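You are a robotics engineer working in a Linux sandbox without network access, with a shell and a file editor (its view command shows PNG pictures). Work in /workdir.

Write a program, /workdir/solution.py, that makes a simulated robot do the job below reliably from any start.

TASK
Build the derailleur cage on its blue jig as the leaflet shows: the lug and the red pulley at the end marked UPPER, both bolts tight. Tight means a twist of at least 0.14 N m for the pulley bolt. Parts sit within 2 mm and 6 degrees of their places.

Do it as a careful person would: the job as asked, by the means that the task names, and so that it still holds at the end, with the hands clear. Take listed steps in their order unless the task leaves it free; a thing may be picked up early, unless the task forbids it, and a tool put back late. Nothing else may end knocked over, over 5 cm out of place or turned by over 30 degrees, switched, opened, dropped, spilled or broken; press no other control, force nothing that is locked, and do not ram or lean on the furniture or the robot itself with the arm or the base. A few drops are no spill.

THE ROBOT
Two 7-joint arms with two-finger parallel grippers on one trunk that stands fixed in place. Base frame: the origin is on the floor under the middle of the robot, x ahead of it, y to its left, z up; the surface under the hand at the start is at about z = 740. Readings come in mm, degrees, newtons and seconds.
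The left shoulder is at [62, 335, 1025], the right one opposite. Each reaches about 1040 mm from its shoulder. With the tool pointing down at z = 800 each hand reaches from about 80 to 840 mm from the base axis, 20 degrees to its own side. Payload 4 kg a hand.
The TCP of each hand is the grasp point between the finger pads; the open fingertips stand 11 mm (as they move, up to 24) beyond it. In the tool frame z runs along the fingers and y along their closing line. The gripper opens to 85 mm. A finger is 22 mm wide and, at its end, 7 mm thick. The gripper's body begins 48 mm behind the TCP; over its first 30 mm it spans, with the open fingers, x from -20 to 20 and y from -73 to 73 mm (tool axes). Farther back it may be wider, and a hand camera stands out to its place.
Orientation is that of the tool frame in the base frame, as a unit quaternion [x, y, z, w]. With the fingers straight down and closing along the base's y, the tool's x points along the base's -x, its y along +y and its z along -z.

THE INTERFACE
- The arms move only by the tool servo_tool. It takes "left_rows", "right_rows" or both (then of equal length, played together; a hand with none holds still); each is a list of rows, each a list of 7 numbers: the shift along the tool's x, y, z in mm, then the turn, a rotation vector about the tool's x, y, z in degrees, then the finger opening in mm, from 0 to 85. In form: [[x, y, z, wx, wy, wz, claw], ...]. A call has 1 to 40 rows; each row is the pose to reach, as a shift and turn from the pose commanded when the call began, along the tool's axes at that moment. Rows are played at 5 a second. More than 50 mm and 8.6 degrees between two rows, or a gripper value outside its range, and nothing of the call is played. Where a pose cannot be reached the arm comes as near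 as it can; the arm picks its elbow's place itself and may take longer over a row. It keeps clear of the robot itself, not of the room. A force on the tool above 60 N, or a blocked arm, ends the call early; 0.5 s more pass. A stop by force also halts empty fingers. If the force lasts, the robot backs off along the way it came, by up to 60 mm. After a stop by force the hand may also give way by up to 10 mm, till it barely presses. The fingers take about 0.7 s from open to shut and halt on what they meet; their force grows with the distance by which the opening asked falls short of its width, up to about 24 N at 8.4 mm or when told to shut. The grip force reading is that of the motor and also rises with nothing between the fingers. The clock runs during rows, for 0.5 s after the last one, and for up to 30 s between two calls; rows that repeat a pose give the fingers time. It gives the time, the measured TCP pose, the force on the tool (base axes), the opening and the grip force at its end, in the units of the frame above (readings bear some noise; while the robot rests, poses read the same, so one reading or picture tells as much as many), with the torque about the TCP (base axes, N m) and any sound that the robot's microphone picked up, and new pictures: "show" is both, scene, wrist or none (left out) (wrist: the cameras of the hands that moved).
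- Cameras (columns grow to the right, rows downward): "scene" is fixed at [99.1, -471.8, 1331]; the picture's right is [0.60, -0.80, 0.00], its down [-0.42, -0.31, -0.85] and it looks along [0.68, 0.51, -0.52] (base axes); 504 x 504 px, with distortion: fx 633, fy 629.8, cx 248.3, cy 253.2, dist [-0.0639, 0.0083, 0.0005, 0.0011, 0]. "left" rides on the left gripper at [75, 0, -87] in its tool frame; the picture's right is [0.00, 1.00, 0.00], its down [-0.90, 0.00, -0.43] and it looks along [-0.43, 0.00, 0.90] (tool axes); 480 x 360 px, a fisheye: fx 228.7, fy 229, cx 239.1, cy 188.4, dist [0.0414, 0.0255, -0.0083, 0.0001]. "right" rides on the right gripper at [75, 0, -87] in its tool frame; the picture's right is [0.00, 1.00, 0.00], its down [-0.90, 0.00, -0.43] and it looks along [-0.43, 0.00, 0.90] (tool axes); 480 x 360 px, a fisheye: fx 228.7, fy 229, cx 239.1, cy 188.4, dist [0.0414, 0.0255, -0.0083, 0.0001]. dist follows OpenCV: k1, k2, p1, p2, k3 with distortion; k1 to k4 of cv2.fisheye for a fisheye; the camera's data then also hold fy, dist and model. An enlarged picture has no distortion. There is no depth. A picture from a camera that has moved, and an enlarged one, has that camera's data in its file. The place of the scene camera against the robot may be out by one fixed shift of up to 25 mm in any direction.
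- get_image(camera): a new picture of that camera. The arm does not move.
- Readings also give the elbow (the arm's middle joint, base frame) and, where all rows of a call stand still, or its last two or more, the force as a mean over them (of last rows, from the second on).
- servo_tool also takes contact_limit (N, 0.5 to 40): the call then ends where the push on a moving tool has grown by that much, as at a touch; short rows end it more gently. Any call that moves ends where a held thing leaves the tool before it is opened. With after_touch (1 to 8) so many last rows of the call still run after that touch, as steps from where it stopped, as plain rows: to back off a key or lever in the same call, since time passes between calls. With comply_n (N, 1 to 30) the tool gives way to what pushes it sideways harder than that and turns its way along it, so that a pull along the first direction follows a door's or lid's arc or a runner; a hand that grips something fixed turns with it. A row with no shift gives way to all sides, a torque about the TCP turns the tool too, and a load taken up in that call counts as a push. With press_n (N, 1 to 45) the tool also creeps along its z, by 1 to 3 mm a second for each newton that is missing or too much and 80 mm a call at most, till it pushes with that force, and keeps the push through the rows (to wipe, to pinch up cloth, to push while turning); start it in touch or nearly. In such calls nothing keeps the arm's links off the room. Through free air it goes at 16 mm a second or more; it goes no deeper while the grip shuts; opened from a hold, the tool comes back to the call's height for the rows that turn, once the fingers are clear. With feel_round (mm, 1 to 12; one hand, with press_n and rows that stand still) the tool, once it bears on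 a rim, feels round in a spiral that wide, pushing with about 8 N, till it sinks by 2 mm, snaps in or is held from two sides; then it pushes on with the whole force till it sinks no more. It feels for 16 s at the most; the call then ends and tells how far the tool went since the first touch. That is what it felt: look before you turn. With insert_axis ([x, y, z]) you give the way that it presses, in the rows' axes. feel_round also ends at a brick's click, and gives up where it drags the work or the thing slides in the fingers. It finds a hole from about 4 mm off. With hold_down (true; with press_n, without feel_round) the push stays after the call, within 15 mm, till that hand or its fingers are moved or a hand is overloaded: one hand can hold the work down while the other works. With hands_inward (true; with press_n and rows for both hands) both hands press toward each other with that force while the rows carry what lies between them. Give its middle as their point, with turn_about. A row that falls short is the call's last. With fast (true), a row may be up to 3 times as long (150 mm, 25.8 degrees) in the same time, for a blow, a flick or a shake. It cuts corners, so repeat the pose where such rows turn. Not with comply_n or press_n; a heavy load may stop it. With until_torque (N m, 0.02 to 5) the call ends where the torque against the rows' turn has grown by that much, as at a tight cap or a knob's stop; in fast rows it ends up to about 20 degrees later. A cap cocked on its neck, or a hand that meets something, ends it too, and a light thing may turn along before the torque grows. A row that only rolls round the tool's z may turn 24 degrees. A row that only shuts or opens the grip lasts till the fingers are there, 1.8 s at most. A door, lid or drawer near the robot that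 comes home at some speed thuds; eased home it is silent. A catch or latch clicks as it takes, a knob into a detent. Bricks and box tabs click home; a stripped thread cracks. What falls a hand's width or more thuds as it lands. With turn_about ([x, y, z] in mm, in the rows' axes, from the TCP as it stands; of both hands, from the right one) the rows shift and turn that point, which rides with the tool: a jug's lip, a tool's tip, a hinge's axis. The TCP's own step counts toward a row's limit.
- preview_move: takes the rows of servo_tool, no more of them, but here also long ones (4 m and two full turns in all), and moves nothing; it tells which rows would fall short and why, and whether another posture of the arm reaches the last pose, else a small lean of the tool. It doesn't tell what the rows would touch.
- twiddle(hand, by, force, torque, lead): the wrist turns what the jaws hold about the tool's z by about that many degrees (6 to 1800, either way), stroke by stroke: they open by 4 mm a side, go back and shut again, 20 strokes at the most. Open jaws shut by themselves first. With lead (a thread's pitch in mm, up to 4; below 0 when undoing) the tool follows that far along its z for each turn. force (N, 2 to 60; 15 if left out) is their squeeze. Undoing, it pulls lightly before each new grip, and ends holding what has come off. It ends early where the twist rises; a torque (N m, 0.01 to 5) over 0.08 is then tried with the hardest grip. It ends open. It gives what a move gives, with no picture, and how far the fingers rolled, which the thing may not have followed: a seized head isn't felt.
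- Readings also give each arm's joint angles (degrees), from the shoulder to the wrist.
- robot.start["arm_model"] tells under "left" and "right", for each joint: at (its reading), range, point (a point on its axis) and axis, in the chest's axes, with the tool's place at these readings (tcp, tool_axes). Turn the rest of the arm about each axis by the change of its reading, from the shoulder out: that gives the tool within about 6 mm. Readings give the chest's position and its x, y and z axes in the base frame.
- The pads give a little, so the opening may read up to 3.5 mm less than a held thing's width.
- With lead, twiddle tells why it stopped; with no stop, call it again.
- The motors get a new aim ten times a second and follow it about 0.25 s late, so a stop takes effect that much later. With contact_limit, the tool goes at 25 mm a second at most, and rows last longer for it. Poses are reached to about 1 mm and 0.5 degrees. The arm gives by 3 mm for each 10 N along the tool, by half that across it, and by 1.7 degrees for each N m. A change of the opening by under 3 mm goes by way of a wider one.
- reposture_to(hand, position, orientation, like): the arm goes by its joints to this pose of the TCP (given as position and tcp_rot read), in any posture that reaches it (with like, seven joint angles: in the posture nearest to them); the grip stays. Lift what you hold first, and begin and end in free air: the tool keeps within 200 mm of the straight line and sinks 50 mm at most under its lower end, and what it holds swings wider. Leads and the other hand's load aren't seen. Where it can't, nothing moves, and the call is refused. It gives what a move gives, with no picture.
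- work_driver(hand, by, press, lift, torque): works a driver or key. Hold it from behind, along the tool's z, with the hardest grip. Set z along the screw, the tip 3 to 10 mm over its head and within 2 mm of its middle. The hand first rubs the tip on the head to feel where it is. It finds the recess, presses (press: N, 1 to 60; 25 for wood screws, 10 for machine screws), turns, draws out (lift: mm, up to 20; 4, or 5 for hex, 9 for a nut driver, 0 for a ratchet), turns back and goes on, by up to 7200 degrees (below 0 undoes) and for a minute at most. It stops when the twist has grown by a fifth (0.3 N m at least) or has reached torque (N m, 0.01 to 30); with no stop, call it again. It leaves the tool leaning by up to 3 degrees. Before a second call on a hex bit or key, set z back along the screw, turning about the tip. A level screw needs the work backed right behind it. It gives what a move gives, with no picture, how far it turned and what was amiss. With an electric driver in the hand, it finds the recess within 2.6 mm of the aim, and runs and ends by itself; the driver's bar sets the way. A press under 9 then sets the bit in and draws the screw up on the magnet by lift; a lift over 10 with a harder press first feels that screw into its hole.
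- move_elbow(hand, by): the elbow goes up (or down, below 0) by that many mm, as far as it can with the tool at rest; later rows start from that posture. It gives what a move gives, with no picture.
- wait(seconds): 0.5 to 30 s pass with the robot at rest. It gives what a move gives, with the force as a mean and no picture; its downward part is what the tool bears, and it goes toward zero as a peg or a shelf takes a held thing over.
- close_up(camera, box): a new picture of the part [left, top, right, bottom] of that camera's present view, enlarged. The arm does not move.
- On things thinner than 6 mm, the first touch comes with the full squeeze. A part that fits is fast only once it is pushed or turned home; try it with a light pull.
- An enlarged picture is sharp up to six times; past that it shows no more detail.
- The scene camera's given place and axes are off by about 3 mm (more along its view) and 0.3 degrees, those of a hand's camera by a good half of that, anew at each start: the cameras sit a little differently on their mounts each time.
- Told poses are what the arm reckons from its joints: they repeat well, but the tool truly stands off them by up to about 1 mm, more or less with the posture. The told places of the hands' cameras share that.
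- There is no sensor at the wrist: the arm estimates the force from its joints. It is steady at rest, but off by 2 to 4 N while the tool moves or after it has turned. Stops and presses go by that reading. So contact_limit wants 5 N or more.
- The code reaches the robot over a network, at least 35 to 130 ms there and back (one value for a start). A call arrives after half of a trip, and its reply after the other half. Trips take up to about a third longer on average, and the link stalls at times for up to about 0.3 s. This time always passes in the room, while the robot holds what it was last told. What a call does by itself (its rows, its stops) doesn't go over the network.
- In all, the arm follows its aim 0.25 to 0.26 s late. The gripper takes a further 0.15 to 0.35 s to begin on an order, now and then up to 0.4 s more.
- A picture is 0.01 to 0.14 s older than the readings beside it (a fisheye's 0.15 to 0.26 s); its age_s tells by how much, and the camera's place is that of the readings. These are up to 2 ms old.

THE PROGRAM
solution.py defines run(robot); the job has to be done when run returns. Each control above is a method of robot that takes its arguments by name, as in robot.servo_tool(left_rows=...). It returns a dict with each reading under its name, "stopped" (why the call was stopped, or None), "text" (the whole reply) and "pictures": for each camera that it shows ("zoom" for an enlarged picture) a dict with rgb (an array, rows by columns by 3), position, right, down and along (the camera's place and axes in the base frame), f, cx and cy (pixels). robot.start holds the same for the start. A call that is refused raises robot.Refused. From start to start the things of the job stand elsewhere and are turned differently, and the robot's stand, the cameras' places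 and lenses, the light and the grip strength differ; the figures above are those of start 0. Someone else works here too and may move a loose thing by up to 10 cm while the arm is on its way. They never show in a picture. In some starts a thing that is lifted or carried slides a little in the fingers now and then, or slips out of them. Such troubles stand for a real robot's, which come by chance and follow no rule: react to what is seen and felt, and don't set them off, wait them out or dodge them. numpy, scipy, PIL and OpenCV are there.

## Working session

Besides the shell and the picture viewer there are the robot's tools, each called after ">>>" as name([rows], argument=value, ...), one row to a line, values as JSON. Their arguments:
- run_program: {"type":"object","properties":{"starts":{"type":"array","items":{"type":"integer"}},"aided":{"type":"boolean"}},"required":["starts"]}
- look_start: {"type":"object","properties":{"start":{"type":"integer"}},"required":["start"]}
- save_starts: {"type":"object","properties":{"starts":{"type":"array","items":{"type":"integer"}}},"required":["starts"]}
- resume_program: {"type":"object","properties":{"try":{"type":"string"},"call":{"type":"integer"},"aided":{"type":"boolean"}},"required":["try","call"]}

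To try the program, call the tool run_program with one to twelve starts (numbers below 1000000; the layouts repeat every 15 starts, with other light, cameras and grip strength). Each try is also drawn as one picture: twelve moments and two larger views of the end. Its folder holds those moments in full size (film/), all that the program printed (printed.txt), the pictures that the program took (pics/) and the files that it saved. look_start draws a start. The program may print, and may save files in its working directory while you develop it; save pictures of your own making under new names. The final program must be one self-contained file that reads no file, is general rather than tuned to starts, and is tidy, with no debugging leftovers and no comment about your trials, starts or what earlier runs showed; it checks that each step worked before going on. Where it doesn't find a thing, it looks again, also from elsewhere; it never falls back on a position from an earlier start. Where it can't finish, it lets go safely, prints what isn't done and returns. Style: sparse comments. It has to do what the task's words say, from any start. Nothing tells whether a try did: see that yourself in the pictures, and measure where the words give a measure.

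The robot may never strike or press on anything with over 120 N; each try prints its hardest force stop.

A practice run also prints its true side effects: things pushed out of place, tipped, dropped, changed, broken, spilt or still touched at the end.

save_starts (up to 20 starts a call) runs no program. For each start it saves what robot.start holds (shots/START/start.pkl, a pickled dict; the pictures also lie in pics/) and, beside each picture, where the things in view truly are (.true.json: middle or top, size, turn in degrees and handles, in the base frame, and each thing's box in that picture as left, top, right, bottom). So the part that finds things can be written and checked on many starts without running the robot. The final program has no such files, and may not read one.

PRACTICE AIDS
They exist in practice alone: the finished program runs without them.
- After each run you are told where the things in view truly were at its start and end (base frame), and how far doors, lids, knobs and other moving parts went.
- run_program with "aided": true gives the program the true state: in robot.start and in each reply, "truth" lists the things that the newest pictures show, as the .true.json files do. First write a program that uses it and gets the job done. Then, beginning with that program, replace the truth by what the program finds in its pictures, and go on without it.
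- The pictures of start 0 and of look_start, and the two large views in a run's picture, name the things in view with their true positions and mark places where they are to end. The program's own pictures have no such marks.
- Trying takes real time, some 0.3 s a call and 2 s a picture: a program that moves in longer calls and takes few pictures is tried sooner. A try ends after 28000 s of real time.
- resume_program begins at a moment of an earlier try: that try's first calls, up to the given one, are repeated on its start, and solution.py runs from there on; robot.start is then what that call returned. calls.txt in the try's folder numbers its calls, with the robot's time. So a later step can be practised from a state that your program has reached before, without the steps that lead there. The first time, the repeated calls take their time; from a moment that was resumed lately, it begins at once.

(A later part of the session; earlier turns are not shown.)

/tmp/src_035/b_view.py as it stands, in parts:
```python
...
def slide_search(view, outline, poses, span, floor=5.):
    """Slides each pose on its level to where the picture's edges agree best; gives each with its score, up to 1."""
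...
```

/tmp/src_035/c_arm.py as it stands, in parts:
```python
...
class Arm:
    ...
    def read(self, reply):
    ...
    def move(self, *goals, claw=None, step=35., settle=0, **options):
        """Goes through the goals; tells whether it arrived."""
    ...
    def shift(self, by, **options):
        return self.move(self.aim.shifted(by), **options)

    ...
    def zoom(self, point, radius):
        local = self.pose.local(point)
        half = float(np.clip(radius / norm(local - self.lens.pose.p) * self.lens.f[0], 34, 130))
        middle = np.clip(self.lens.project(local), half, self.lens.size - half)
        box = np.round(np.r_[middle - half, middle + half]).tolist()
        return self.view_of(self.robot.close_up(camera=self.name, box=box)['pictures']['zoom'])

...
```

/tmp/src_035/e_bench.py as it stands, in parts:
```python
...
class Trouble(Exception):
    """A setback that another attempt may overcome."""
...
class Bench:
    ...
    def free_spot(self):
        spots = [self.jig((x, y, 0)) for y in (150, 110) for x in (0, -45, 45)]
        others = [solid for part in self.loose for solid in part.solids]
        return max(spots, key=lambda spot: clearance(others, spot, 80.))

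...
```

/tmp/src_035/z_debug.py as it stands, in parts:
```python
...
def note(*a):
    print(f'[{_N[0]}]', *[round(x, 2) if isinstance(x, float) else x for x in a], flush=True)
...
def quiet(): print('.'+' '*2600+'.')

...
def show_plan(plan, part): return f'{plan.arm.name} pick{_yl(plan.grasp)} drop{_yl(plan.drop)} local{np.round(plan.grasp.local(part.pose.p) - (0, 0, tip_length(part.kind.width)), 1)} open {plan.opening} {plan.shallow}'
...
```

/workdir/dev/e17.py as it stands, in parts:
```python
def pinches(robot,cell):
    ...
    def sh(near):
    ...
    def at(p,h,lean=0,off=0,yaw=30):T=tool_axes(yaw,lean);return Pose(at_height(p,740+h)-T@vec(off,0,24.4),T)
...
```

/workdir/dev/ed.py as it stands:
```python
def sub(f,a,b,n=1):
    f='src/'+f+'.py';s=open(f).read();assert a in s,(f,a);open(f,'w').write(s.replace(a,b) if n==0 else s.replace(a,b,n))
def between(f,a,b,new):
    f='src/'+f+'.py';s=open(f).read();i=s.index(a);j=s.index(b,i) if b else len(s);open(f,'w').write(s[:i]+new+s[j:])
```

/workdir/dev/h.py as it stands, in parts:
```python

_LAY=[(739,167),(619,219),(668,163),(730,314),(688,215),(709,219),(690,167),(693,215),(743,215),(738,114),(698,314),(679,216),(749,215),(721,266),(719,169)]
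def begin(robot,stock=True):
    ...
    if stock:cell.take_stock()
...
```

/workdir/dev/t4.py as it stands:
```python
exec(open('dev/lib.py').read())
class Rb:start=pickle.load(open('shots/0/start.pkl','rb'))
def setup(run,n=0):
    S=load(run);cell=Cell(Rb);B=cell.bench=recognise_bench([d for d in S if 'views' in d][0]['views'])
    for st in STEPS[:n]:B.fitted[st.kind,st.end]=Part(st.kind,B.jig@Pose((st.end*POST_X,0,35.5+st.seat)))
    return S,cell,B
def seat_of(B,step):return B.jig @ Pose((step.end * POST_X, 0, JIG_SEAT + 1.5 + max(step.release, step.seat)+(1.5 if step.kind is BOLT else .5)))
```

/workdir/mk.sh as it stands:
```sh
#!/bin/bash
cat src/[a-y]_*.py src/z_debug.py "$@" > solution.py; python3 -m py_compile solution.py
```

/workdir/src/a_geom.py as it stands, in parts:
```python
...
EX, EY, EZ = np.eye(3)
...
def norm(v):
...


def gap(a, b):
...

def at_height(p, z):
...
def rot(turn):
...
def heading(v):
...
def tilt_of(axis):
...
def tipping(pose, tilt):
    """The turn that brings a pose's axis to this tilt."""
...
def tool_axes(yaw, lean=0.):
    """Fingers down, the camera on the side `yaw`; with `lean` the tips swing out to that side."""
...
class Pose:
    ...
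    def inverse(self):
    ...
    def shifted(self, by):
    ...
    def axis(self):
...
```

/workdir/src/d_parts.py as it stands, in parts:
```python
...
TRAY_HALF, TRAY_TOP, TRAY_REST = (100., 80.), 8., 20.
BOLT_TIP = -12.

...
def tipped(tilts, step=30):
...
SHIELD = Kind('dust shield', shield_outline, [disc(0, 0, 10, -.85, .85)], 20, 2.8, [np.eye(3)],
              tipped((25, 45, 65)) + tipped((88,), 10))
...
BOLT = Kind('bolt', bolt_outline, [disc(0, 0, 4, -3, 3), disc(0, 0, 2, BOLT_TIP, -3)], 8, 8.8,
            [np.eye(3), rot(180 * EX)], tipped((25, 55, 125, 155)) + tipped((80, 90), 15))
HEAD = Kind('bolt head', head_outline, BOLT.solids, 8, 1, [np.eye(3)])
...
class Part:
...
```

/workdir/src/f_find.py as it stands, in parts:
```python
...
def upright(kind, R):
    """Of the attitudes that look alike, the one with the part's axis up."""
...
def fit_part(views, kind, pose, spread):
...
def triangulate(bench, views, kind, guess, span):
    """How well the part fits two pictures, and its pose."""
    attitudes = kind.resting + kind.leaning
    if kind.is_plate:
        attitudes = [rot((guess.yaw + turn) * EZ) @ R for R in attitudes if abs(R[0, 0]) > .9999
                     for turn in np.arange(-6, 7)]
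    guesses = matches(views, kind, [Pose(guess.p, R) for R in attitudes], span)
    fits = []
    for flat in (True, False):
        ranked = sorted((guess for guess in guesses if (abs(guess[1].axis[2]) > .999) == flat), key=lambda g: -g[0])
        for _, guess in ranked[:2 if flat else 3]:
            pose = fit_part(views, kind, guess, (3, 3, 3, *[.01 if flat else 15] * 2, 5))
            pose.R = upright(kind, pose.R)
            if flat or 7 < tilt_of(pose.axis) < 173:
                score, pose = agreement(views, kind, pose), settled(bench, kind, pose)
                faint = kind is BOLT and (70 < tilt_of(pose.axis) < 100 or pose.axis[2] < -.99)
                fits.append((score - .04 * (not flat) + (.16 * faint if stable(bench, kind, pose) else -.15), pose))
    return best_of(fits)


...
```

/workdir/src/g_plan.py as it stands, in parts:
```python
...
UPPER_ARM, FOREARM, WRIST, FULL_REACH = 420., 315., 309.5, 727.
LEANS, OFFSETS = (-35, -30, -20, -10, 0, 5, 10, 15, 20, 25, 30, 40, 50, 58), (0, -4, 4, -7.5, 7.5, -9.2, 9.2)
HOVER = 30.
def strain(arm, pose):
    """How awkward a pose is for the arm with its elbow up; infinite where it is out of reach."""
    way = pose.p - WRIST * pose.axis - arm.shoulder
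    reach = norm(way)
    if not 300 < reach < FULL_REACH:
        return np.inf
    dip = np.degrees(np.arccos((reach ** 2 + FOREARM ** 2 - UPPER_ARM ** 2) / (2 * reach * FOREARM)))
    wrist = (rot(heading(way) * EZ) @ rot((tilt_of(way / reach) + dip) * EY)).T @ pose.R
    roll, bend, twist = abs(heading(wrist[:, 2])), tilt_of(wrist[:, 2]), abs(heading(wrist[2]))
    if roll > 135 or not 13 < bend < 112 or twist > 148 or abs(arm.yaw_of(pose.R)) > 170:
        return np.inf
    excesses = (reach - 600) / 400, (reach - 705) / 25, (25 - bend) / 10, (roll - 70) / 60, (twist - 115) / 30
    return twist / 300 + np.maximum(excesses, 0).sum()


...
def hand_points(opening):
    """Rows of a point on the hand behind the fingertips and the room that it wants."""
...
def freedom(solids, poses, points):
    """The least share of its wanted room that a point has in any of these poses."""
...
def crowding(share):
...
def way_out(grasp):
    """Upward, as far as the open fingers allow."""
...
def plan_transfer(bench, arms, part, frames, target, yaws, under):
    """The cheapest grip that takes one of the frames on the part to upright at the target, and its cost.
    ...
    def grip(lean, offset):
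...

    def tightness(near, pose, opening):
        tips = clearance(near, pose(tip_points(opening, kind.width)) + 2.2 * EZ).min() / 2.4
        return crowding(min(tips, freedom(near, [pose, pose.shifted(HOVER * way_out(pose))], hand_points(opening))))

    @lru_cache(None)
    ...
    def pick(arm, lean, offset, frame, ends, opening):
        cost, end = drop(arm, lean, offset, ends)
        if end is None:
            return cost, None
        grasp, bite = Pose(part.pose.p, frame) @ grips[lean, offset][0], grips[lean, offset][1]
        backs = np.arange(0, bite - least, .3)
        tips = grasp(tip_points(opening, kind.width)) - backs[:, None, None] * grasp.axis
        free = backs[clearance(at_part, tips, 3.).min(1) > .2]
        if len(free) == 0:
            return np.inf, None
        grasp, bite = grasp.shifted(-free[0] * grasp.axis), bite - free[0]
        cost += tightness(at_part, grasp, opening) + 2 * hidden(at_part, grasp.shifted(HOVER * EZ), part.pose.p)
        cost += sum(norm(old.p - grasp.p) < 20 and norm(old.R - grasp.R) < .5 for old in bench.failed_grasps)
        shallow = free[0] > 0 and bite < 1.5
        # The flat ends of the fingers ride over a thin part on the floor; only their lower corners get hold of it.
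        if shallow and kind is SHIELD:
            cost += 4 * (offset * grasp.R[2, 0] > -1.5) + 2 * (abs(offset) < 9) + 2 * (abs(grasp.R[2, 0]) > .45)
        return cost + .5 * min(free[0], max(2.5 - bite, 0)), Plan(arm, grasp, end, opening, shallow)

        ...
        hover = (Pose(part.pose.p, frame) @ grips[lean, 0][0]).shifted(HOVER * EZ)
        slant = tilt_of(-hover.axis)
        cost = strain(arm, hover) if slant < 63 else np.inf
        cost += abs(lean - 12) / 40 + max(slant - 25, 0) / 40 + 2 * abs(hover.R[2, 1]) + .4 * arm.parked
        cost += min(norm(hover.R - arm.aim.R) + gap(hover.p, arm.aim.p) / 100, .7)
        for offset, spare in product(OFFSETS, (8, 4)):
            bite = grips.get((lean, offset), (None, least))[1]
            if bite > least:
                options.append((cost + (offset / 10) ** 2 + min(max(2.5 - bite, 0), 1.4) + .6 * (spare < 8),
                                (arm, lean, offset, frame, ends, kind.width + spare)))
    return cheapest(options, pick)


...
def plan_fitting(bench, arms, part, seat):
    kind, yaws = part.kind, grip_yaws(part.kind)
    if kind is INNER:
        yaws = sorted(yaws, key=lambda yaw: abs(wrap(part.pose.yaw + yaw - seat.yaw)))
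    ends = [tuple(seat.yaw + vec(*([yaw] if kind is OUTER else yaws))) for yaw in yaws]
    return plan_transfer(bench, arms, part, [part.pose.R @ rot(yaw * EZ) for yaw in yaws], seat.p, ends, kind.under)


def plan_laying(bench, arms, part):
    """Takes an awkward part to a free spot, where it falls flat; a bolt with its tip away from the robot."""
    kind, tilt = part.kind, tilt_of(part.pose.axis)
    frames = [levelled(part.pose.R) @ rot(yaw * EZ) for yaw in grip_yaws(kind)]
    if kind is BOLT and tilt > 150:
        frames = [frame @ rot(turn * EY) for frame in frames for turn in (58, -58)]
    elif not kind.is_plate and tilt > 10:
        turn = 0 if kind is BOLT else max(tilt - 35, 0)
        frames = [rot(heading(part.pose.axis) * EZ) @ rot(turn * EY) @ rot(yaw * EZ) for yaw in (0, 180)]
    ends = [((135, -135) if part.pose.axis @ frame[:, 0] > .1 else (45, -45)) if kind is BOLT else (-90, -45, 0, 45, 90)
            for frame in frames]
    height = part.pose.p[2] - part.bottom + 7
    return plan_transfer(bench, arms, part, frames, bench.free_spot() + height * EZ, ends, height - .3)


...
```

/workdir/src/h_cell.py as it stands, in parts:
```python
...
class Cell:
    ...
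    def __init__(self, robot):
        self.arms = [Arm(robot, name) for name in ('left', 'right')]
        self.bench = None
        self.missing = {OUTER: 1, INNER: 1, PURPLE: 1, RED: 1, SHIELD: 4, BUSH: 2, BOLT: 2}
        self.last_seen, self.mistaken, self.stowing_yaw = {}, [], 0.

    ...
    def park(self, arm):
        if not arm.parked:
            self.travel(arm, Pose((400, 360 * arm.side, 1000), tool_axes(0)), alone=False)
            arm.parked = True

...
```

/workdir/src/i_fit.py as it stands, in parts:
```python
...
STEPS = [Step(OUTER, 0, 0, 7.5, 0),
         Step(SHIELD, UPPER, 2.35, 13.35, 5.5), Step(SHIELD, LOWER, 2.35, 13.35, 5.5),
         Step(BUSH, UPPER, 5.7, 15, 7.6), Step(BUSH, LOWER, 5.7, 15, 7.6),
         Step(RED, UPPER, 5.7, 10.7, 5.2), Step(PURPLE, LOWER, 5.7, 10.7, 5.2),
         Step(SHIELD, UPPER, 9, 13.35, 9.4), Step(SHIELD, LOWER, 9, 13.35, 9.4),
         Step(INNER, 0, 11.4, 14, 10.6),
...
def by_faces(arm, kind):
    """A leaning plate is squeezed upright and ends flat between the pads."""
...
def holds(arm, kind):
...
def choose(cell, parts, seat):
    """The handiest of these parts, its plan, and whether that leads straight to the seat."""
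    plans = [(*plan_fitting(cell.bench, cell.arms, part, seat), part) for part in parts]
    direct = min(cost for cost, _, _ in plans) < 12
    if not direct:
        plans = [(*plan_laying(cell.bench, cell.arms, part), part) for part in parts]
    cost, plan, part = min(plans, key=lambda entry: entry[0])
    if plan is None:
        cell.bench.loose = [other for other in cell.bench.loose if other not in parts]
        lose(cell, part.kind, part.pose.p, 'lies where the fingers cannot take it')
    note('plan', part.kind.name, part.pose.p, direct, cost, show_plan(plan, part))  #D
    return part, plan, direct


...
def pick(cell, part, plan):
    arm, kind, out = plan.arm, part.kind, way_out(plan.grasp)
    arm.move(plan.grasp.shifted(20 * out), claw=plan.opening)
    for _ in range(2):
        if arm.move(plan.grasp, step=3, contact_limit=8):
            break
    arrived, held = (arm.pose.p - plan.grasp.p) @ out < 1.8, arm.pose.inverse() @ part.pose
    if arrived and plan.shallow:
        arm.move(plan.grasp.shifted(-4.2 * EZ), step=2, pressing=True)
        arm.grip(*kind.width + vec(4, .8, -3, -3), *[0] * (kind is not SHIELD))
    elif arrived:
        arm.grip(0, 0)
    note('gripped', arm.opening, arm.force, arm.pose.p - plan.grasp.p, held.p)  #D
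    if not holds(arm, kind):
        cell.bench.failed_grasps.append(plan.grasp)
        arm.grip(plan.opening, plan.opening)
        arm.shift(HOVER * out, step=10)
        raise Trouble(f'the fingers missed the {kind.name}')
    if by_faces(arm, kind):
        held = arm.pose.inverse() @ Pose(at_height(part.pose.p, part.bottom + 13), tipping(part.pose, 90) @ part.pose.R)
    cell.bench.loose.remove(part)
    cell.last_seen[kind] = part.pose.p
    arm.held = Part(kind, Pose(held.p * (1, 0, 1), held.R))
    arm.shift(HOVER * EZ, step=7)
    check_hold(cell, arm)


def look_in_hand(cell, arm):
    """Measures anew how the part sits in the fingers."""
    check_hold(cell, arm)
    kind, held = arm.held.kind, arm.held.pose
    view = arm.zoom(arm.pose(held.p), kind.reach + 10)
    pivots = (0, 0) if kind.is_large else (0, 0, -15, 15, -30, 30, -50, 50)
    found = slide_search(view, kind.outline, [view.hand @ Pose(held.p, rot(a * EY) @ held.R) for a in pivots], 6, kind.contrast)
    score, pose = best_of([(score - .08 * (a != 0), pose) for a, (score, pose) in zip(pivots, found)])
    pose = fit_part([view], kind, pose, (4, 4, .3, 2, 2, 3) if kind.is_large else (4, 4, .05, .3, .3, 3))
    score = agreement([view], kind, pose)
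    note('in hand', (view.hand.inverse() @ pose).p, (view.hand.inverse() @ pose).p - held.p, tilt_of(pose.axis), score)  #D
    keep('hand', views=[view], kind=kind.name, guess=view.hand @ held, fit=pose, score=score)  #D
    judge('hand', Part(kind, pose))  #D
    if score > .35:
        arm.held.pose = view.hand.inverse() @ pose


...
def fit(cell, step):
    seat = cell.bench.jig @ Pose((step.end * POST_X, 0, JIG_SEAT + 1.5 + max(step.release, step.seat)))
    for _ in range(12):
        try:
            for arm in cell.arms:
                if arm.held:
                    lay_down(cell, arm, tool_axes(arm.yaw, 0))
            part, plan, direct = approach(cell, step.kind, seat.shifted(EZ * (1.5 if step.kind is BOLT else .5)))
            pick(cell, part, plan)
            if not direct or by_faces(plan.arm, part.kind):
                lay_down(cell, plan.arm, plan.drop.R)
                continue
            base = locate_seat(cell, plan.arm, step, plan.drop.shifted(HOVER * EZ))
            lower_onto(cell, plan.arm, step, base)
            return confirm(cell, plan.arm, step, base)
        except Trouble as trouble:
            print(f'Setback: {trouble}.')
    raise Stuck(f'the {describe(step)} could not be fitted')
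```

```bash
cd /workdir; cat > /tmp/p.py <<'EOF'
exec(open('dev/ed.py').read())
sub('h_cell','Pose((400, 360 * arm.side, 1000), tool_axes(0))','Pose((340, 490 * arm.side, 1010), tool_axes(0))')
sub('g_plan','''    excesses = (reach - 600) / 400, (reach - 705) / 25, (25 - bend) / 10, (roll - 70) / 60, (twist - 115) / 30
''','''    excesses = ((reach - 600) / 400, (reach - 705) / 25, (25 - bend) / 10, (roll - 70) / 60, (twist - 115) / 30,
                (-arm.side * heading(way) - 48) / 8)
''')
sub('d_parts','tipped((80, 90), 15)','tipped((BOLT_LYING,), 12)')
sub('d_parts','BOLT_TIP = -12.','BOLT_TIP, BOLT_LYING = -12., 78.5')
sub('f_find','''            pose.R = upright(kind, pose.R)
''','''            lying = kind is BOLT and 67 < tilt_of(pose.axis) < 100
            pose.R = tipping(pose, BOLT_LYING) @ pose.R if lying else upright(kind, pose.R)
''')
sub('f_find','''                faint = kind is BOLT and (70 < tilt_of(pose.axis) < 100 or pose.axis[2] < -.99)
''','''                faint = lying or kind is BOLT and pose.axis[2] < -.99
''')
sub('g_plan','''    return plan_transfer(bench, arms, part, [part.pose.R @ rot(yaw * EZ) for yaw in yaws], seat.p, ends, kind.under)
''','''    under = kind.under + 3 * (kind is BOLT and tilt_of(part.pose.axis) > 45)
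    return plan_transfer(bench, arms, part, [part.pose.R @ rot(yaw * EZ) for yaw in yaws], seat.p, ends, under)
''')
sub('g_plan','''        cost += sum(norm(old.p - grasp.p) < 20 and norm(old.R - grasp.R) < .5 for old in bench.failed_grasps)
''','')
sub('g_plan','''        return crowding(min(tips, freedom(near, [pose, pose.shifted(HOVER * way_out(pose))], hand_points(opening))))
''','''        room = min(tips, freedom(near, [pose, pose.shifted(HOVER * way_out(pose))], hand_points(opening)))
        return crowding(room) + sum(norm(old.p - pose.p) < 20 and norm(old.R - pose.R) < .3 for old in bench.failed_poses)
''')
sub('e_bench','failed_grasps','failed_poses')
between('i_fit',"    note('gripped'",'def look_in_hand','''    note('gripped', arm.opening, arm.force, arm.pose.p - plan.grasp.p, held.p)  #D
    if by_faces(arm, kind):
        held = arm.pose.inverse() @ Pose(at_height(part.pose.p, part.bottom + 13), tipping(part.pose, 90) @ part.pose.R)
    if not holds(arm, kind):
        arm.grip(plan.opening, plan.opening)
    arm.shift(HOVER * (EZ if holds(arm, kind) else out), step=7)
    if not holds(arm, kind):
        raise Trouble(f'the fingers missed the {kind.name}')
    cell.bench.loose.remove(part)
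    cell.last_seen[kind] = part.pose.p
    arm.held = Part(kind, Pose(held.p * (1, 0, 1), held.R))


''')
sub('i_fit','''    note('plan',''','''    cell.plan = plan
    note('plan',''')
sub('i_fit','''            print(f'Setback: {trouble}.')
''','''            print(f'Setback: {trouble}.')
            if cell.plan:
                cell.bench.failed_poses.append(cell.plan.drop if cell.plan.arm.held else cell.plan.grasp)
''')
sub('i_fit','for _ in range(12):','for _ in range(18):')
sub('h_cell','''        self.bench = None
''','''        self.bench = self.plan = None
''')
EOF
python3 /tmp/p.py
python3 - <<'EOF'
s=open('/workdir/dev/e17.py').read()
i=s.index('    V=[');j=s.index('def run')
s=s[:i]+'''    import random;random.seed(int(p[0]*1000))
    for rep in range(60):
        lean,off,claw,press,yaw,st=[random.choice(x) for x in((0,4,7,10,14),(-8.3,-9.3,-10.3),(18.6,17,13,0),(1.5,3,5.5),range(0,60),(2,7))]
        q,t=sh(q);A.move(at(q,25,lean,off,yaw),claw=28,settle=2)
        ty=min((t for t in robot.truth if t['name']=='dust shield'),key=lambda t:gap(t['centre'],q))['yaw'];t0=t
        v=A.zoom(q,20);g=Pose(at_height(q,740.85));g=slide_search(v,shield_outline,[g],4)[0][1];q=fit_part([v],SHIELD,g,(3,3,.01,.01,.01,.01)).p
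        h=.3+(11-abs(off))*abs(np.sin(np.radians(lean)))
        A.move(at(q,h,lean,off,yaw),step=3,contact_limit=8);A.move(at(q,h-press,lean,off,yaw),step=2,pressing=True)
        A.grip(*((25,21.8,18.6,18.6) if claw>18 else (24,20.8,17,17,*[claw]*(claw!=17))));o=A.opening;F=A.force[2];A.shift(20*EZ,step=st);o2=A.opening
        A.move(at(home,70,lean,off,yaw),at(home,25,lean,off,yaw));q,t=sh(q);ok=q[2]>745
        print('PINCH',lean,off,claw,press,yaw,st,ty,t0,F,o,o2,A.opening,t,int(ok))
        if ok:A.move(at(home,1.5,lean,off,yaw),step=4);A.grip(28,28);q=home
def run(robot):
    c=next(t['centre'] for t in robot.start['truth'] if t['name']=='inner cage plate');lay=min(range(15),key=lambda i:gap(_LAY[i],c))
    if lay in(4,5,7,8):pinches(*begin(robot,0)[:2]);quiet()
    else:_run(robot)
'''
open('/workdir/dev/e18.py','w').write(s)
EOF
echo "_run=run" >> dev/h.py; ./mk.sh dev/h.py dev/e18.py
cat > dev/t12.py <<'EOF'
exec(open('dev/t4.py').read())
S,cell,B=setup('035_start0',11)
for h in (-134,-150,-120,180,135,90,30):
    part=Part(BOLT,Pose((545.3,-16,743.9),rot(h*EZ)@rot(78.5*EY)))
    c,plan=plan_fitting(B,cell.arms,part,seat_of(B,STEPS[11]));print(h,c,plan and show_plan(plan,part))
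EOF
python3 dev/t12.py
```

```text
-134 5.454066960038641 left pick(-134, -38) drop(0, 40) local[7.5 0.  0.1] open 16 False
-150 5.494458893688427 left pick(-150, -38) drop(0, 40) local[ 7.5 -0.   0.1] open 16 False
-120 5.184240424307063 right pick(-120, -38) drop(60, 40) local[ 7.5 -0.   0.1] open 16 False
180 7.762687932432462 left pick(0, 44) drop(-165, -35) local[-7.5  0.  -1.5] open 16 False
135 5.278430253943272 right pick(135, -38) drop(60, 40) local[7.5 0.  0.1] open 16 False
90 4.492669741235991 left pick(90, -38) drop(0, 40) local[ 7.5 -0.   0.1] open 16 False
30 7.125367217043754 left pick(-150, 44) drop(-165, -35) local[-9.2 -0.  -0.3] open 16 False
```

```bash
cd /workdir; cat > /tmp/p.py <<'EOF'
exec(open('dev/ed.py').read())
sub('g_plan','(-35, -30, -20, -10,','(-35, -30, -25, -20, -10,')
sub('g_plan','min(max(2.5 - bite, 0), 1.4)','weakness(bite)')
sub('g_plan','return cost + .5 * min(free[0], max(2.5 - bite, 0)), Plan','return cost + weakness(bite) - weakness(bite + free[0]), Plan')
sub('g_plan','''    def tightness(''','''    def weakness(bite):
        return min(max(2.5 - bite, 0) * 1.3, 1.9 if kind is SHIELD else 6)

    def tightness(''')
EOF
python3 /tmp/p.py
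cat > dev/t12.py <<'EOF'
exec(open('dev/t4.py').read())
for run in sys.argv[1:]:
  S,cell,B=setup(run,11);del S;print(B.jig.p)
  for h in (-135,-110,-90,-70,70,90,110,135):
    part=Part(BOLT,Pose(B.free_spot()+3.9*EZ,rot(h*EZ)@rot(78.5*EY)))
    c,plan=plan_fitting(B,cell.arms,part,seat_of(B,STEPS[11]));print(h,round(c,1),plan and show_plan(plan,part))
EOF
python3 dev/t12.py 035_start0 >/tmp/a.txt & python3 dev/t12.py 035_start2; wait; cat /tmp/a.txt
```

```text
[590.43 -17.2  740.  ]
-135 8.1 left pick(45, 53) drop(-166, -25) local[-9.2  0.  -3.6] open 16 False
-110 7.4 left pick(70, 58) drop(-166, -20) local[-9.2 -0.  -4.1] open 16 False
-90 6.9 right pick(-90, -38) drop(89, 40) local[ 7.5 -0.   0.1] open 16 False
-70 6.6 right pick(110, 44) drop(-91, -35) local[-7.5 -0.  -1.5] open 16 False
70 6.3 left pick(-110, 49) drop(-166, -30) local[-9.2  0.  -2. ] open 16 False
90 7.2 left pick(90, -38) drop(-1, 40) local[ 7.5 -0.   0.1] open 16 False
110 7.2 right pick(-70, 58) drop(-76, -20) local[-9.2  0.  -4.1] open 16 False
135 8.0 right pick(-45, 53) drop(-76, -25) local[-9.2 -0.  -3.6] open 16 False
[688.18 -16.62 740.  ]
-135 6.9 left pick(45, 53) drop(-165, -25) local[-9.2  0.  -3.6] open 16 False
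-110 6.7 left pick(70, 53) drop(-165, -25) local[-9.2  0.  -3.6] open 16 False
-90 5.9 right pick(90, 49) drop(-105, -30) local[-9.2  0.  -2. ] open 16 False
-70 5.1 right pick(110, 53) drop(-105, -25) local[-9.2  0.  -3.6] open 16 False
70 5.2 left pick(-110, 58) drop(-150, -20) local[-9.2  0.  -4.1] open 16 False
90 6.1 left pick(-90, 49) drop(-165, -30) local[-9.2  0.  -2. ] open 16 False
110 6.1 right pick(-70, 58) drop(-105, -20) local[-9.2 -0.  -4.1] open 16 False
135 6.6 right pick(-45, 53) drop(-105, -25) local[-9.2 -0.  -3.6] open 16 False
```

```bash
cd /workdir; cat > /tmp/p.py <<'EOF'
exec(open('dev/ed.py').read())
sub('g_plan','min(max(2.5 - bite, 0) * 1.3, 1.9 if kind is SHIELD else 6)','min(max(2.5 - bite, 0) ** 1.7, 1.9 if kind is SHIELD else 6)')
sub('g_plan','((135, -135) if part.pose.axis @ frame[:, 0] > .1 else (45, -45)) if kind is BOLT else (-90, -45, 0, 45, 90)\n            for frame in frames]','(-85, 85) if kind is BOLT else (-90, -45, 0, 45, 90)] * len(frames)')
sub('g_plan','a bolt with its tip away from the robot','a bolt crosswise')
EOF
python3 /tmp/p.py
cat > dev/t12.py <<'EOF'
exec(open('dev/t4.py').read())
S,cell,B=setup('035_start0',11);del S
part=Part(BOLT,Pose((791,-204.5,751),rot(180*EX)))
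c,plan=plan_laying(B,cell.arms,part);print(round(c,1),plan and show_plan(plan,part))
EOF
python3 dev/t12.py; ./mk.sh dev/h.py dev/e18.py
```

```text
3.6 right pick(-45, 48) drop(85, -10) local[-9.2 -0.  -2. ] open 16 False
```

>>> run_program(starts=[0,9,6,1,4,8,7], aided=true)

```text
start 0: the program ran to its end; ended at 1175 s after 826 calls; force stops 0; side effects: none; picture: runs/037_start0/film.png
truly, at the start (base frame, mm): outer cage plate middle [651.0, 164.0, 767.0], turned -90.0 degrees; inner cage plate middle [739.0, 167.0, 761.0], turned -95.0 degrees; upper pulley middle [708.0, -165.0, 762.0], turned -90.0 degrees; pulley bush middle [660.0, -165.0, 762.0], turned -90.0 degrees; dust shield middle [626.0, -148.0, 761.0], turned -90.0 degrees; dust shield middle [626.0, -224.0, 761.0], turned -90.0 degrees; lower pulley middle [708.0, -243.0, 762.0], turned -90.0 degrees; pulley bush middle [662.0, -192.0, 750.0], turned -94.0 degrees; dust shield middle [626.0, -186.0, 761.0], turned -90.0 degrees; dust shield middle [626.0, -262.0, 761.0], turned -90.0 degrees; pulley bolt middle [808.0, -134.0, 747.0], turned -80.0 degrees; nineteen tooth sprocket middle [628.0, -406.0, 788.0], turned 90.0 degrees; seventeen tooth sprocket middle [683.0, -406.0, 784.0], turned 90.0 degrees; fifteen tooth sprocket middle [628.0, -522.0, 780.0], turned 90.0 degrees; twenty-five tooth sprocket middle [737.0, -407.0, 801.0], turned 90.0 degrees; twenty-one tooth sprocket middle [683.0, -522.0, 793.0], turned 90.0 degrees
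truly, at the end (base frame, mm): outer cage plate middle [691.0, -15.0, 781.0], turned -89.0 degrees; inner cage plate middle [688.0, -19.0, 787.0], turned -90.0 degrees; upper pulley middle [688.0, 27.0, 781.0], turned -47.0 degrees; lower pulley middle [688.0, -65.0, 781.0], turned 2.0 degrees; pulley bolt middle [687.0, 27.0, 787.0], turned -64.0 degrees; pulley bolt middle [689.0, -65.0, 787.0], turned 95.0 degrees; fifteen tooth sprocket middle [628.0, -522.0, 780.0], turned 90.0 degrees; nineteen tooth sprocket middle [628.0, -406.0, 788.0], turned 90.0 degrees; twenty-one tooth sprocket middle [683.0, -522.0, 793.0], turned 90.0 degrees; seventeen tooth sprocket middle [683.0, -406.0, 784.0], turned 90.0 degrees
                                                                                                                                                                                                                                                                                                                                                                                                                                                                                                                                                                                                                                                                                                                                                                                                                                                                                                                                                                                                                                                                                                                                                                                                                                                                                                                                                                                                                                                                                                                                                                                                                                                                                                                                    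                                                                                                                                                                                                                                                                                                                                                                                                                                                                                                                                                                                                                                                                                                                                                                                                                                                              .

start 9: the program ran to its end; ended at 84 s after 37 calls; force stops 0; side effects: none; picture: runs/037_start9/film.png
truly, at the start (base frame, mm): outer cage plate middle [651.0, 114.0, 767.0], turned -90.0 degrees; inner cage plate middle [738.0, 114.0, 761.0], turned -92.0 degrees; upper pulley middle [708.0, -215.0, 762.0], turned -90.0 degrees; pulley bush middle [660.0, -215.0, 762.0], turned -90.0 degrees; dust shield middle [626.0, -198.0, 761.0], turned -90.0 degrees; dust shield middle [626.0, -274.0, 761.0], turned -90.0 degrees; lower pulley middle [708.0, -293.0, 762.0], turned -90.0 degrees; pulley bush middle [660.0, -295.0, 762.0], turned -90.0 degrees; dust shield middle [626.0, -236.0, 761.0], turned -90.0 degrees; dust shield middle [626.0, -312.0, 761.0], turned -90.0 degrees; pulley bolt middle [757.0, -91.0, 747.0], turned -149.0 degrees; pulley bolt middle [758.0, -219.0, 755.0], turned -91.0 degrees; nineteen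 tooth sprocket middle [628.0, -456.0, 788.0], turned 90.0 degrees; hex driver middle [768.0, -303.0, 815.0], turned -90.0 degrees; seventeen tooth sprocket middle [683.0, -456.0, 784.0], turned 90.0 degrees; twenty-five tooth sprocket middle [737.0, -457.0, 801.0], turned 90.0 degrees
truly, at the end (base frame, mm): outer cage plate middle [651.0, 114.0, 767.0], turned -90.0 degrees; inner cage plate middle [738.0, 114.0, 761.0], turned -92.0 degrees; upper pulley middle [708.0, -215.0, 762.0], turned -90.0 degrees; pulley bush middle [660.0, -215.0, 762.0], turned -90.0 degrees; dust shield middle [626.0, -198.0, 761.0], turned -90.0 degrees; dust shield middle [626.0, -274.0, 761.0], turned -90.0 degrees; lower pulley middle [708.0, -293.0, 762.0], turned -90.0 degrees; pulley bush middle [660.0, -295.0, 762.0], turned -90.0 degrees; dust shield middle [626.0, -236.0, 761.0], turned -90.0 degrees; dust shield middle [626.0, -312.0, 761.0], turned -90.0 degrees; pulley bolt middle [757.0, -91.0, 747.0], turned -149.0 degrees; pulley bolt middle [758.0, -219.0, 755.0], turned -91.0 degrees; nineteen tooth sprocket middle [628.0, -456.0, 788.0], turned 90.0 degrees; fifteen tooth sprocket middle [628.0, -572.0, 780.0], turned 90.0 degrees; seventeen tooth sprocket middle [683.0, -456.0, 784.0], turned 90.0 degrees; twenty-one tooth sprocket middle [683.0, -572.0, 793.0], turned 90.0 degrees
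                                                                                                                                                                                                                                                                                                                                                                                                                                                                                                                                                                                                                                                                                                                                                                                                                                                                                                                                                                                                                                                                                                                                                                                                                                                                                                                                                                                                                                                                                                                                                                                                                                                                                                                                                                                                                                                                                                                                                                                                                                                                                                                                                                                                                                                                                                                                                                                                                                                                                                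                                                                                                  .

start 6: the program ran to its end; ended at 1007 s after 666 calls; force stops 0; side effects: none; picture: runs/037_start6/film.png
truly, at the start (base frame, mm): outer cage plate middle [601.0, 164.0, 767.0], turned -90.0 degrees; inner cage plate middle [690.0, 167.0, 761.0], turned -93.0 degrees; upper pulley middle [658.0, -165.0, 762.0], turned -90.0 degrees; pulley bush middle [610.0, -165.0, 762.0], turned -90.0 degrees; dust shield middle [576.0, -148.0, 761.0], turned -90.0 degrees; dust shield middle [576.0, -224.0, 761.0], turned -90.0 degrees; lower pulley middle [658.0, -243.0, 762.0], turned -90.0 degrees; pulley bush middle [610.0, -245.0, 762.0], turned -90.0 degrees; dust shield middle [576.0, -186.0, 761.0], turned -90.0 degrees; dust shield middle [579.0, -273.0, 756.0], turned -96.0 degrees; pulley bolt middle [734.0, -80.0, 747.0], turned -23.0 degrees; pulley bolt middle [801.0, -179.0, 747.0], turned 130.0 degrees; nineteen tooth sprocket middle [578.0, -406.0, 788.0], turned 90.0 degrees; seventeen tooth sprocket middle [633.0, -406.0, 784.0], turned 90.0 degrees; hex driver middle [718.0, -253.0, 815.0], turned -90.0 degrees; twenty-five tooth sprocket middle [687.0, -407.0, 801.0], turned 90.0 degrees
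truly, at the end (base frame, mm): outer cage plate middle [641.0, -15.0, 781.0], turned -91.0 degrees; inner cage plate middle [638.0, -20.0, 787.0], turned -90.0 degrees; upper pulley middle [638.0, 27.0, 781.0], turned -50.0 degrees; lower pulley middle [638.0, -66.0, 781.0], turned -2.0 degrees; pulley bolt middle [639.0, 26.0, 787.0], turned -36.0 degrees; pulley bolt middle [638.0, -66.0, 787.0], turned 159.0 degrees; fifteen tooth sprocket middle [578.0, -522.0, 780.0], turned 90.0 degrees; nineteen tooth sprocket middle [578.0, -406.0, 788.0], turned 90.0 degrees; twenty-one tooth sprocket middle [633.0, -522.0, 793.0], turned 90.0 degrees; seventeen tooth sprocket middle [633.0, -406.0, 784.0], turned 90.0 degrees; twenty-three tooth sprocket middle [688.0, -522.0, 797.0], turned 90.0 degrees; twenty-five tooth sprocket middle [687.0, -407.0, 801.0], turned 90.0 degrees; thirteen tooth sprocket middle [556.0, -790.0, 765.0], turned -99.0 degrees
                                                                                                                                                                                                                                                                                                                                                                                                                                                                                                                                                                                                                                                                                                                                                                                                                                                                                                                                                                                                                                                                                                                                                                                                                                                                                                                                                                                                                                                                                      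                                                                                                                                                                                                                                                                                                                                                                                                                                                                                                                                                                                                                                                                                                                                                                                                                                                                                                                                                                                                                                                                                                            .

start 1: the program ran to its end; ended at 1194 s after 1171 calls; force stops 0; side effects: none; picture: runs/037_start1/film.png
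truly, at the start (base frame, mm): outer cage plate middle [551.0, 214.0, 767.0], turned -90.0 degrees; inner cage plate middle [619.0, 219.0, 756.0], turned -90.0 degrees; upper pulley middle [608.0, -115.0, 762.0], turned -90.0 degrees; pulley bush middle [560.0, -115.0, 762.0], turned -90.0 degrees; dust shield middle [526.0, -98.0, 761.0], turned -90.0 degrees; dust shield middle [526.0, -174.0, 761.0], turned -90.0 degrees; lower pulley middle [608.0, -193.0, 762.0], turned -90.0 degrees; pulley bush middle [560.0, -195.0, 762.0], turned -90.0 degrees; dust shield middle [526.0, -136.0, 761.0], turned -90.0 degrees; dust shield middle [527.0, -225.0, 755.0], turned -94.0 degrees; pulley bolt middle [745.0, -89.0, 747.0], turned -63.0 degrees; pulley bolt middle [764.0, -131.0, 747.0], turned 150.0 degrees; hex driver middle [668.0, -203.0, 815.0], turned -90.0 degrees; nineteen tooth sprocket middle [528.0, -356.0, 788.0], turned 90.0 degrees; seventeen tooth sprocket middle [583.0, -356.0, 784.0], turned 90.0 degrees; twenty-five tooth sprocket middle [637.0, -357.0, 801.0], turned 90.0 degrees
truly, at the end (base frame, mm): outer cage plate middle [591.0, 34.0, 781.0], turned -90.0 degrees; inner cage plate middle [588.0, 30.0, 787.0], turned -90.0 degrees; upper pulley middle [589.0, 77.0, 781.0], turned -65.0 degrees; pulley bush middle [588.0, 76.0, 781.0], turned -76.0 degrees; dust shield middle [589.0, 76.0, 778.0], turned -78.0 degrees; dust shield middle [588.0, -16.0, 778.0], turned -74.0 degrees; lower pulley middle [587.0, -16.0, 781.0], turned 0.0 degrees; pulley bush middle [587.0, -16.0, 781.0], turned -92.0 degrees; dust shield middle [588.0, 76.0, 785.0], turned -90.0 degrees; pulley bolt middle [588.0, 76.0, 787.0], turned -59.0 degrees; pulley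 bolt middle [588.0, -16.0, 792.0], turned -60.0 degrees; fifteen tooth sprocket middle [528.0, -472.0, 780.0], turned 90.0 degrees; nineteen tooth sprocket middle [528.0, -356.0, 788.0], turned 90.0 degrees; twenty-one tooth sprocket middle [583.0, -472.0, 793.0], turned 90.0 degrees; seventeen tooth sprocket middle [583.0, -356.0, 784.0], turned 90.0 degrees; twenty-three tooth sprocket middle [638.0, -472.0, 797.0], turned 90.0 degrees
                                                                                                                                                                                                                                                                                                                                                                                                                                                                                                                                                                                                                                                                                                                                                                                                                                                                                                                                                                                                                                                                                                                                                                                                                                                                                                                                                                                                                                                                                                                                                                                                                                                                                                                                                                                                                                                                                                                                                                                                                                     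                                                                                                                                                                                                                                                                                                                                                                                                                                                                                                                                                             .

start 4: the program ran to its end; ended at 727 s after 591 calls; force stops 0; side effects: none; picture: runs/037_start4/film.png
truly, at the start (base frame, mm): outer cage plate middle [601.0, 214.0, 767.0], turned -90.0 degrees; inner cage plate middle [688.0, 215.0, 761.0], turned -94.0 degrees; upper pulley middle [658.0, -115.0, 762.0], turned -90.0 degrees; pulley bush middle [610.0, -137.0, 750.0], turned 91.0 degrees; dust shield middle [576.0, -98.0, 761.0], turned -90.0 degrees; dust shield middle [576.0, -174.0, 761.0], turned -90.0 degrees; lower pulley middle [658.0, -193.0, 762.0], turned -90.0 degrees; pulley bush middle [604.0, -172.0, 750.0], turned 116.0 degrees; dust shield middle [576.0, -136.0, 761.0], turned -90.0 degrees; dust shield middle [582.0, -246.0, 741.0], turned -91.0 degrees; pulley bolt middle [783.0, -42.0, 747.0], turned -128.0 degrees; pulley bolt middle [774.0, -109.0, 747.0], turned -40.0 degrees; nineteen tooth sprocket middle [578.0, -356.0, 788.0], turned 90.0 degrees; hex driver middle [718.0, -203.0, 815.0], turned -90.0 degrees; seventeen tooth sprocket middle [633.0, -356.0, 784.0], turned 90.0 degrees; twenty-five tooth sprocket middle [687.0, -357.0, 801.0], turned 90.0 degrees
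truly, at the end (base frame, mm): outer cage plate middle [601.0, 214.0, 767.0], turned -90.0 degrees; inner cage plate middle [688.0, 215.0, 761.0], turned -94.0 degrees; upper pulley middle [658.0, -115.0, 762.0], turned -90.0 degrees; pulley bush middle [610.0, -137.0, 750.0], turned 91.0 degrees; dust shield middle [489.0, 27.0, 741.0], turned -164.0 degrees; dust shield middle [576.0, -174.0, 761.0], turned -90.0 degrees; lower pulley middle [658.0, -193.0, 762.0], turned -90.0 degrees; pulley bush middle [604.0, -172.0, 750.0], turned 116.0 degrees; dust shield middle [576.0, -136.0, 761.0], turned -90.0 degrees; dust shield middle [582.0, -246.0, 741.0], turned -91.0 degrees; pulley bolt middle [783.0, -42.0, 747.0], turned -128.0 degrees; pulley bolt middle [774.0, -109.0, 747.0], turned -40.0 degrees; hex driver middle [718.0, -203.0, 815.0], turned -90.0 degrees; nineteen tooth sprocket middle [578.0, -356.0, 788.0], turned 90.0 degrees; seventeen tooth sprocket middle [633.0, -356.0, 784.0], turned 90.0 degrees; leaflet middle [917.0, 10.0, 873.0], turned -94.0 degrees
                                                                                                                                                                                                                                                                                                                                                                                                                                                                                                                                                                                                                                                                                                                                                                                                                                                                                                                                                                                                                                                                                                                                                                                                                                                                                                                                                     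                                                                                                                                                                                                                                                                                                                                                                                                                                                                                                                                                                                                                                                                                                                                                                                                                                                                                                                                                                                                                                                                                                                                                                                                                                             .

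start 8: the program ran to its end; ended at 813 s after 609 calls; force stops 0; side effects: none; picture: runs/037_start8/film.png
truly, at the start (base frame, mm): outer cage plate middle [651.0, 214.0, 767.0], turned -90.0 degrees; inner cage plate middle [743.0, 215.0, 761.0], turned -90.0 degrees; upper pulley middle [708.0, -115.0, 762.0], turned -90.0 degrees; pulley bush middle [659.0, -100.0, 750.0], turned -84.0 degrees; dust shield middle [626.0, -98.0, 761.0], turned -90.0 degrees; dust shield middle [626.0, -174.0, 761.0], turned -90.0 degrees; lower pulley middle [708.0, -193.0, 762.0], turned -90.0 degrees; pulley bush middle [660.0, -195.0, 762.0], turned -90.0 degrees; dust shield middle [643.0, -132.0, 749.0], turned -91.0 degrees; dust shield middle [626.0, -212.0, 761.0], turned -90.0 degrees; pulley bolt middle [756.0, -108.0, 755.0], turned 179.0 degrees; pulley bolt middle [775.0, -152.0, 755.0], turned 146.0 degrees; nineteen tooth sprocket middle [628.0, -356.0, 788.0], turned 90.0 degrees; seventeen tooth sprocket middle [683.0, -356.0, 784.0], turned 90.0 degrees; hex driver middle [768.0, -203.0, 815.0], turned -90.0 degrees; twenty-five tooth sprocket middle [737.0, -357.0, 801.0], turned 90.0 degrees
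truly, at the end (base frame, mm): outer cage plate middle [651.0, 214.0, 767.0], turned -90.0 degrees; inner cage plate middle [743.0, 215.0, 761.0], turned -90.0 degrees; upper pulley middle [708.0, -115.0, 762.0], turned -90.0 degrees; pulley bush middle [659.0, -100.0, 750.0], turned -84.0 degrees; dust shield middle [533.0, 43.0, 741.0], turned -149.0 degrees; dust shield middle [626.0, -174.0, 761.0], turned -90.0 degrees; lower pulley middle [708.0, -193.0, 762.0], turned -90.0 degrees; pulley bush middle [660.0, -195.0, 762.0], turned -90.0 degrees; dust shield middle [643.0, -132.0, 749.0], turned -91.0 degrees; dust shield middle [626.0, -212.0, 761.0], turned -90.0 degrees; pulley bolt middle [756.0, -108.0, 755.0], turned 179.0 degrees; pulley bolt middle [775.0, -152.0, 755.0], turned 146.0 degrees; hex driver middle [768.0, -203.0, 815.0], turned -90.0 degrees; leaflet middle [937.0, 134.0, 873.0], turned -92.0 degrees; nineteen tooth sprocket middle [628.0, -356.0, 788.0], turned 90.0 degrees; seventeen tooth sprocket middle [683.0, -356.0, 784.0], turned 90.0 degrees
                                                                                                                                                                                                                                                                                                                                                                                                                                                                                                                                                                                                                                                                                                                                                                                                                                                                                                                                                                                                                                                                                                                                                                                                                                                                                                                                                   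                                                                                                                                                                                                                                                                                                                                                                                                                                                                                                                                                                                                                                                                                                                                                                                                                                                                                                                                                                                                                                                                                                                                                                                                                                               .

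start 7: the program ran to its end; ended at 773 s after 619 calls; force stops 0; side effects: none; picture: runs/037_start7/film.png
truly, at the start (base frame, mm): outer cage plate middle [601.0, 214.0, 767.0], turned -90.0 degrees; inner cage plate middle [693.0, 215.0, 761.0], turned -90.0 degrees; upper pulley middle [658.0, -115.0, 762.0], turned -90.0 degrees; pulley bush middle [711.0, -111.0, 750.0], turned -90.0 degrees; dust shield middle [576.0, -98.0, 761.0], turned -90.0 degrees; dust shield middle [576.0, -174.0, 761.0], turned -90.0 degrees; lower pulley middle [658.0, -193.0, 762.0], turned -90.0 degrees; pulley bush middle [610.0, -195.0, 762.0], turned -90.0 degrees; dust shield middle [576.0, -136.0, 761.0], turned -90.0 degrees; dust shield middle [576.0, -212.0, 761.0], turned -90.0 degrees; pulley bolt middle [678.0, -60.0, 747.0], turned 88.0 degrees; pulley bolt middle [806.0, -116.0, 747.0], turned 100.0 degrees; nineteen tooth sprocket middle [578.0, -356.0, 788.0], turned 90.0 degrees; hex driver middle [718.0, -203.0, 815.0], turned -90.0 degrees; seventeen tooth sprocket middle [633.0, -356.0, 784.0], turned 90.0 degrees; leaflet middle [887.0, 140.0, 873.0], turned -81.0 degrees
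truly, at the end (base frame, mm): outer cage plate middle [601.0, 214.0, 767.0], turned -90.0 degrees; inner cage plate middle [693.0, 215.0, 761.0], turned -90.0 degrees; upper pulley middle [658.0, -115.0, 762.0], turned -90.0 degrees; pulley bush middle [711.0, -111.0, 750.0], turned -90.0 degrees; dust shield middle [487.0, 30.0, 741.0], turned -158.0 degrees; dust shield middle [576.0, -174.0, 761.0], turned -90.0 degrees; lower pulley middle [658.0, -193.0, 762.0], turned -90.0 degrees; pulley bush middle [610.0, -195.0, 762.0], turned -90.0 degrees; dust shield middle [576.0, -136.0, 761.0], turned -90.0 degrees; dust shield middle [576.0, -212.0, 761.0], turned -90.0 degrees; pulley bolt middle [678.0, -60.0, 747.0], turned 88.0 degrees; pulley bolt middle [806.0, -116.0, 747.0], turned 100.0 degrees; hex driver middle [718.0, -203.0, 815.0], turned -90.0 degrees; leaflet middle [887.0, 140.0, 873.0], turned -81.0 degrees; nineteen tooth sprocket middle [578.0, -356.0, 788.0], turned 90.0 degrees; seventeen tooth sprocket middle [633.0, -356.0, 784.0], turned 90.0 degrees
                                                                                                                                                                                                                                                                                                                                                                                                                                                                                                                                                                                                                                                                                                                                                                                                                                                                                                                                                                                                                                                                                                                                                                                                                                                                                                                                                     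                                                                                                                                                                                                                                                                                                                                                                                                                                                                                                                                                                                                                                                                                                                                                                                                                                                                                                                                                                                                                                                                                                                                                                                                                                             .
```

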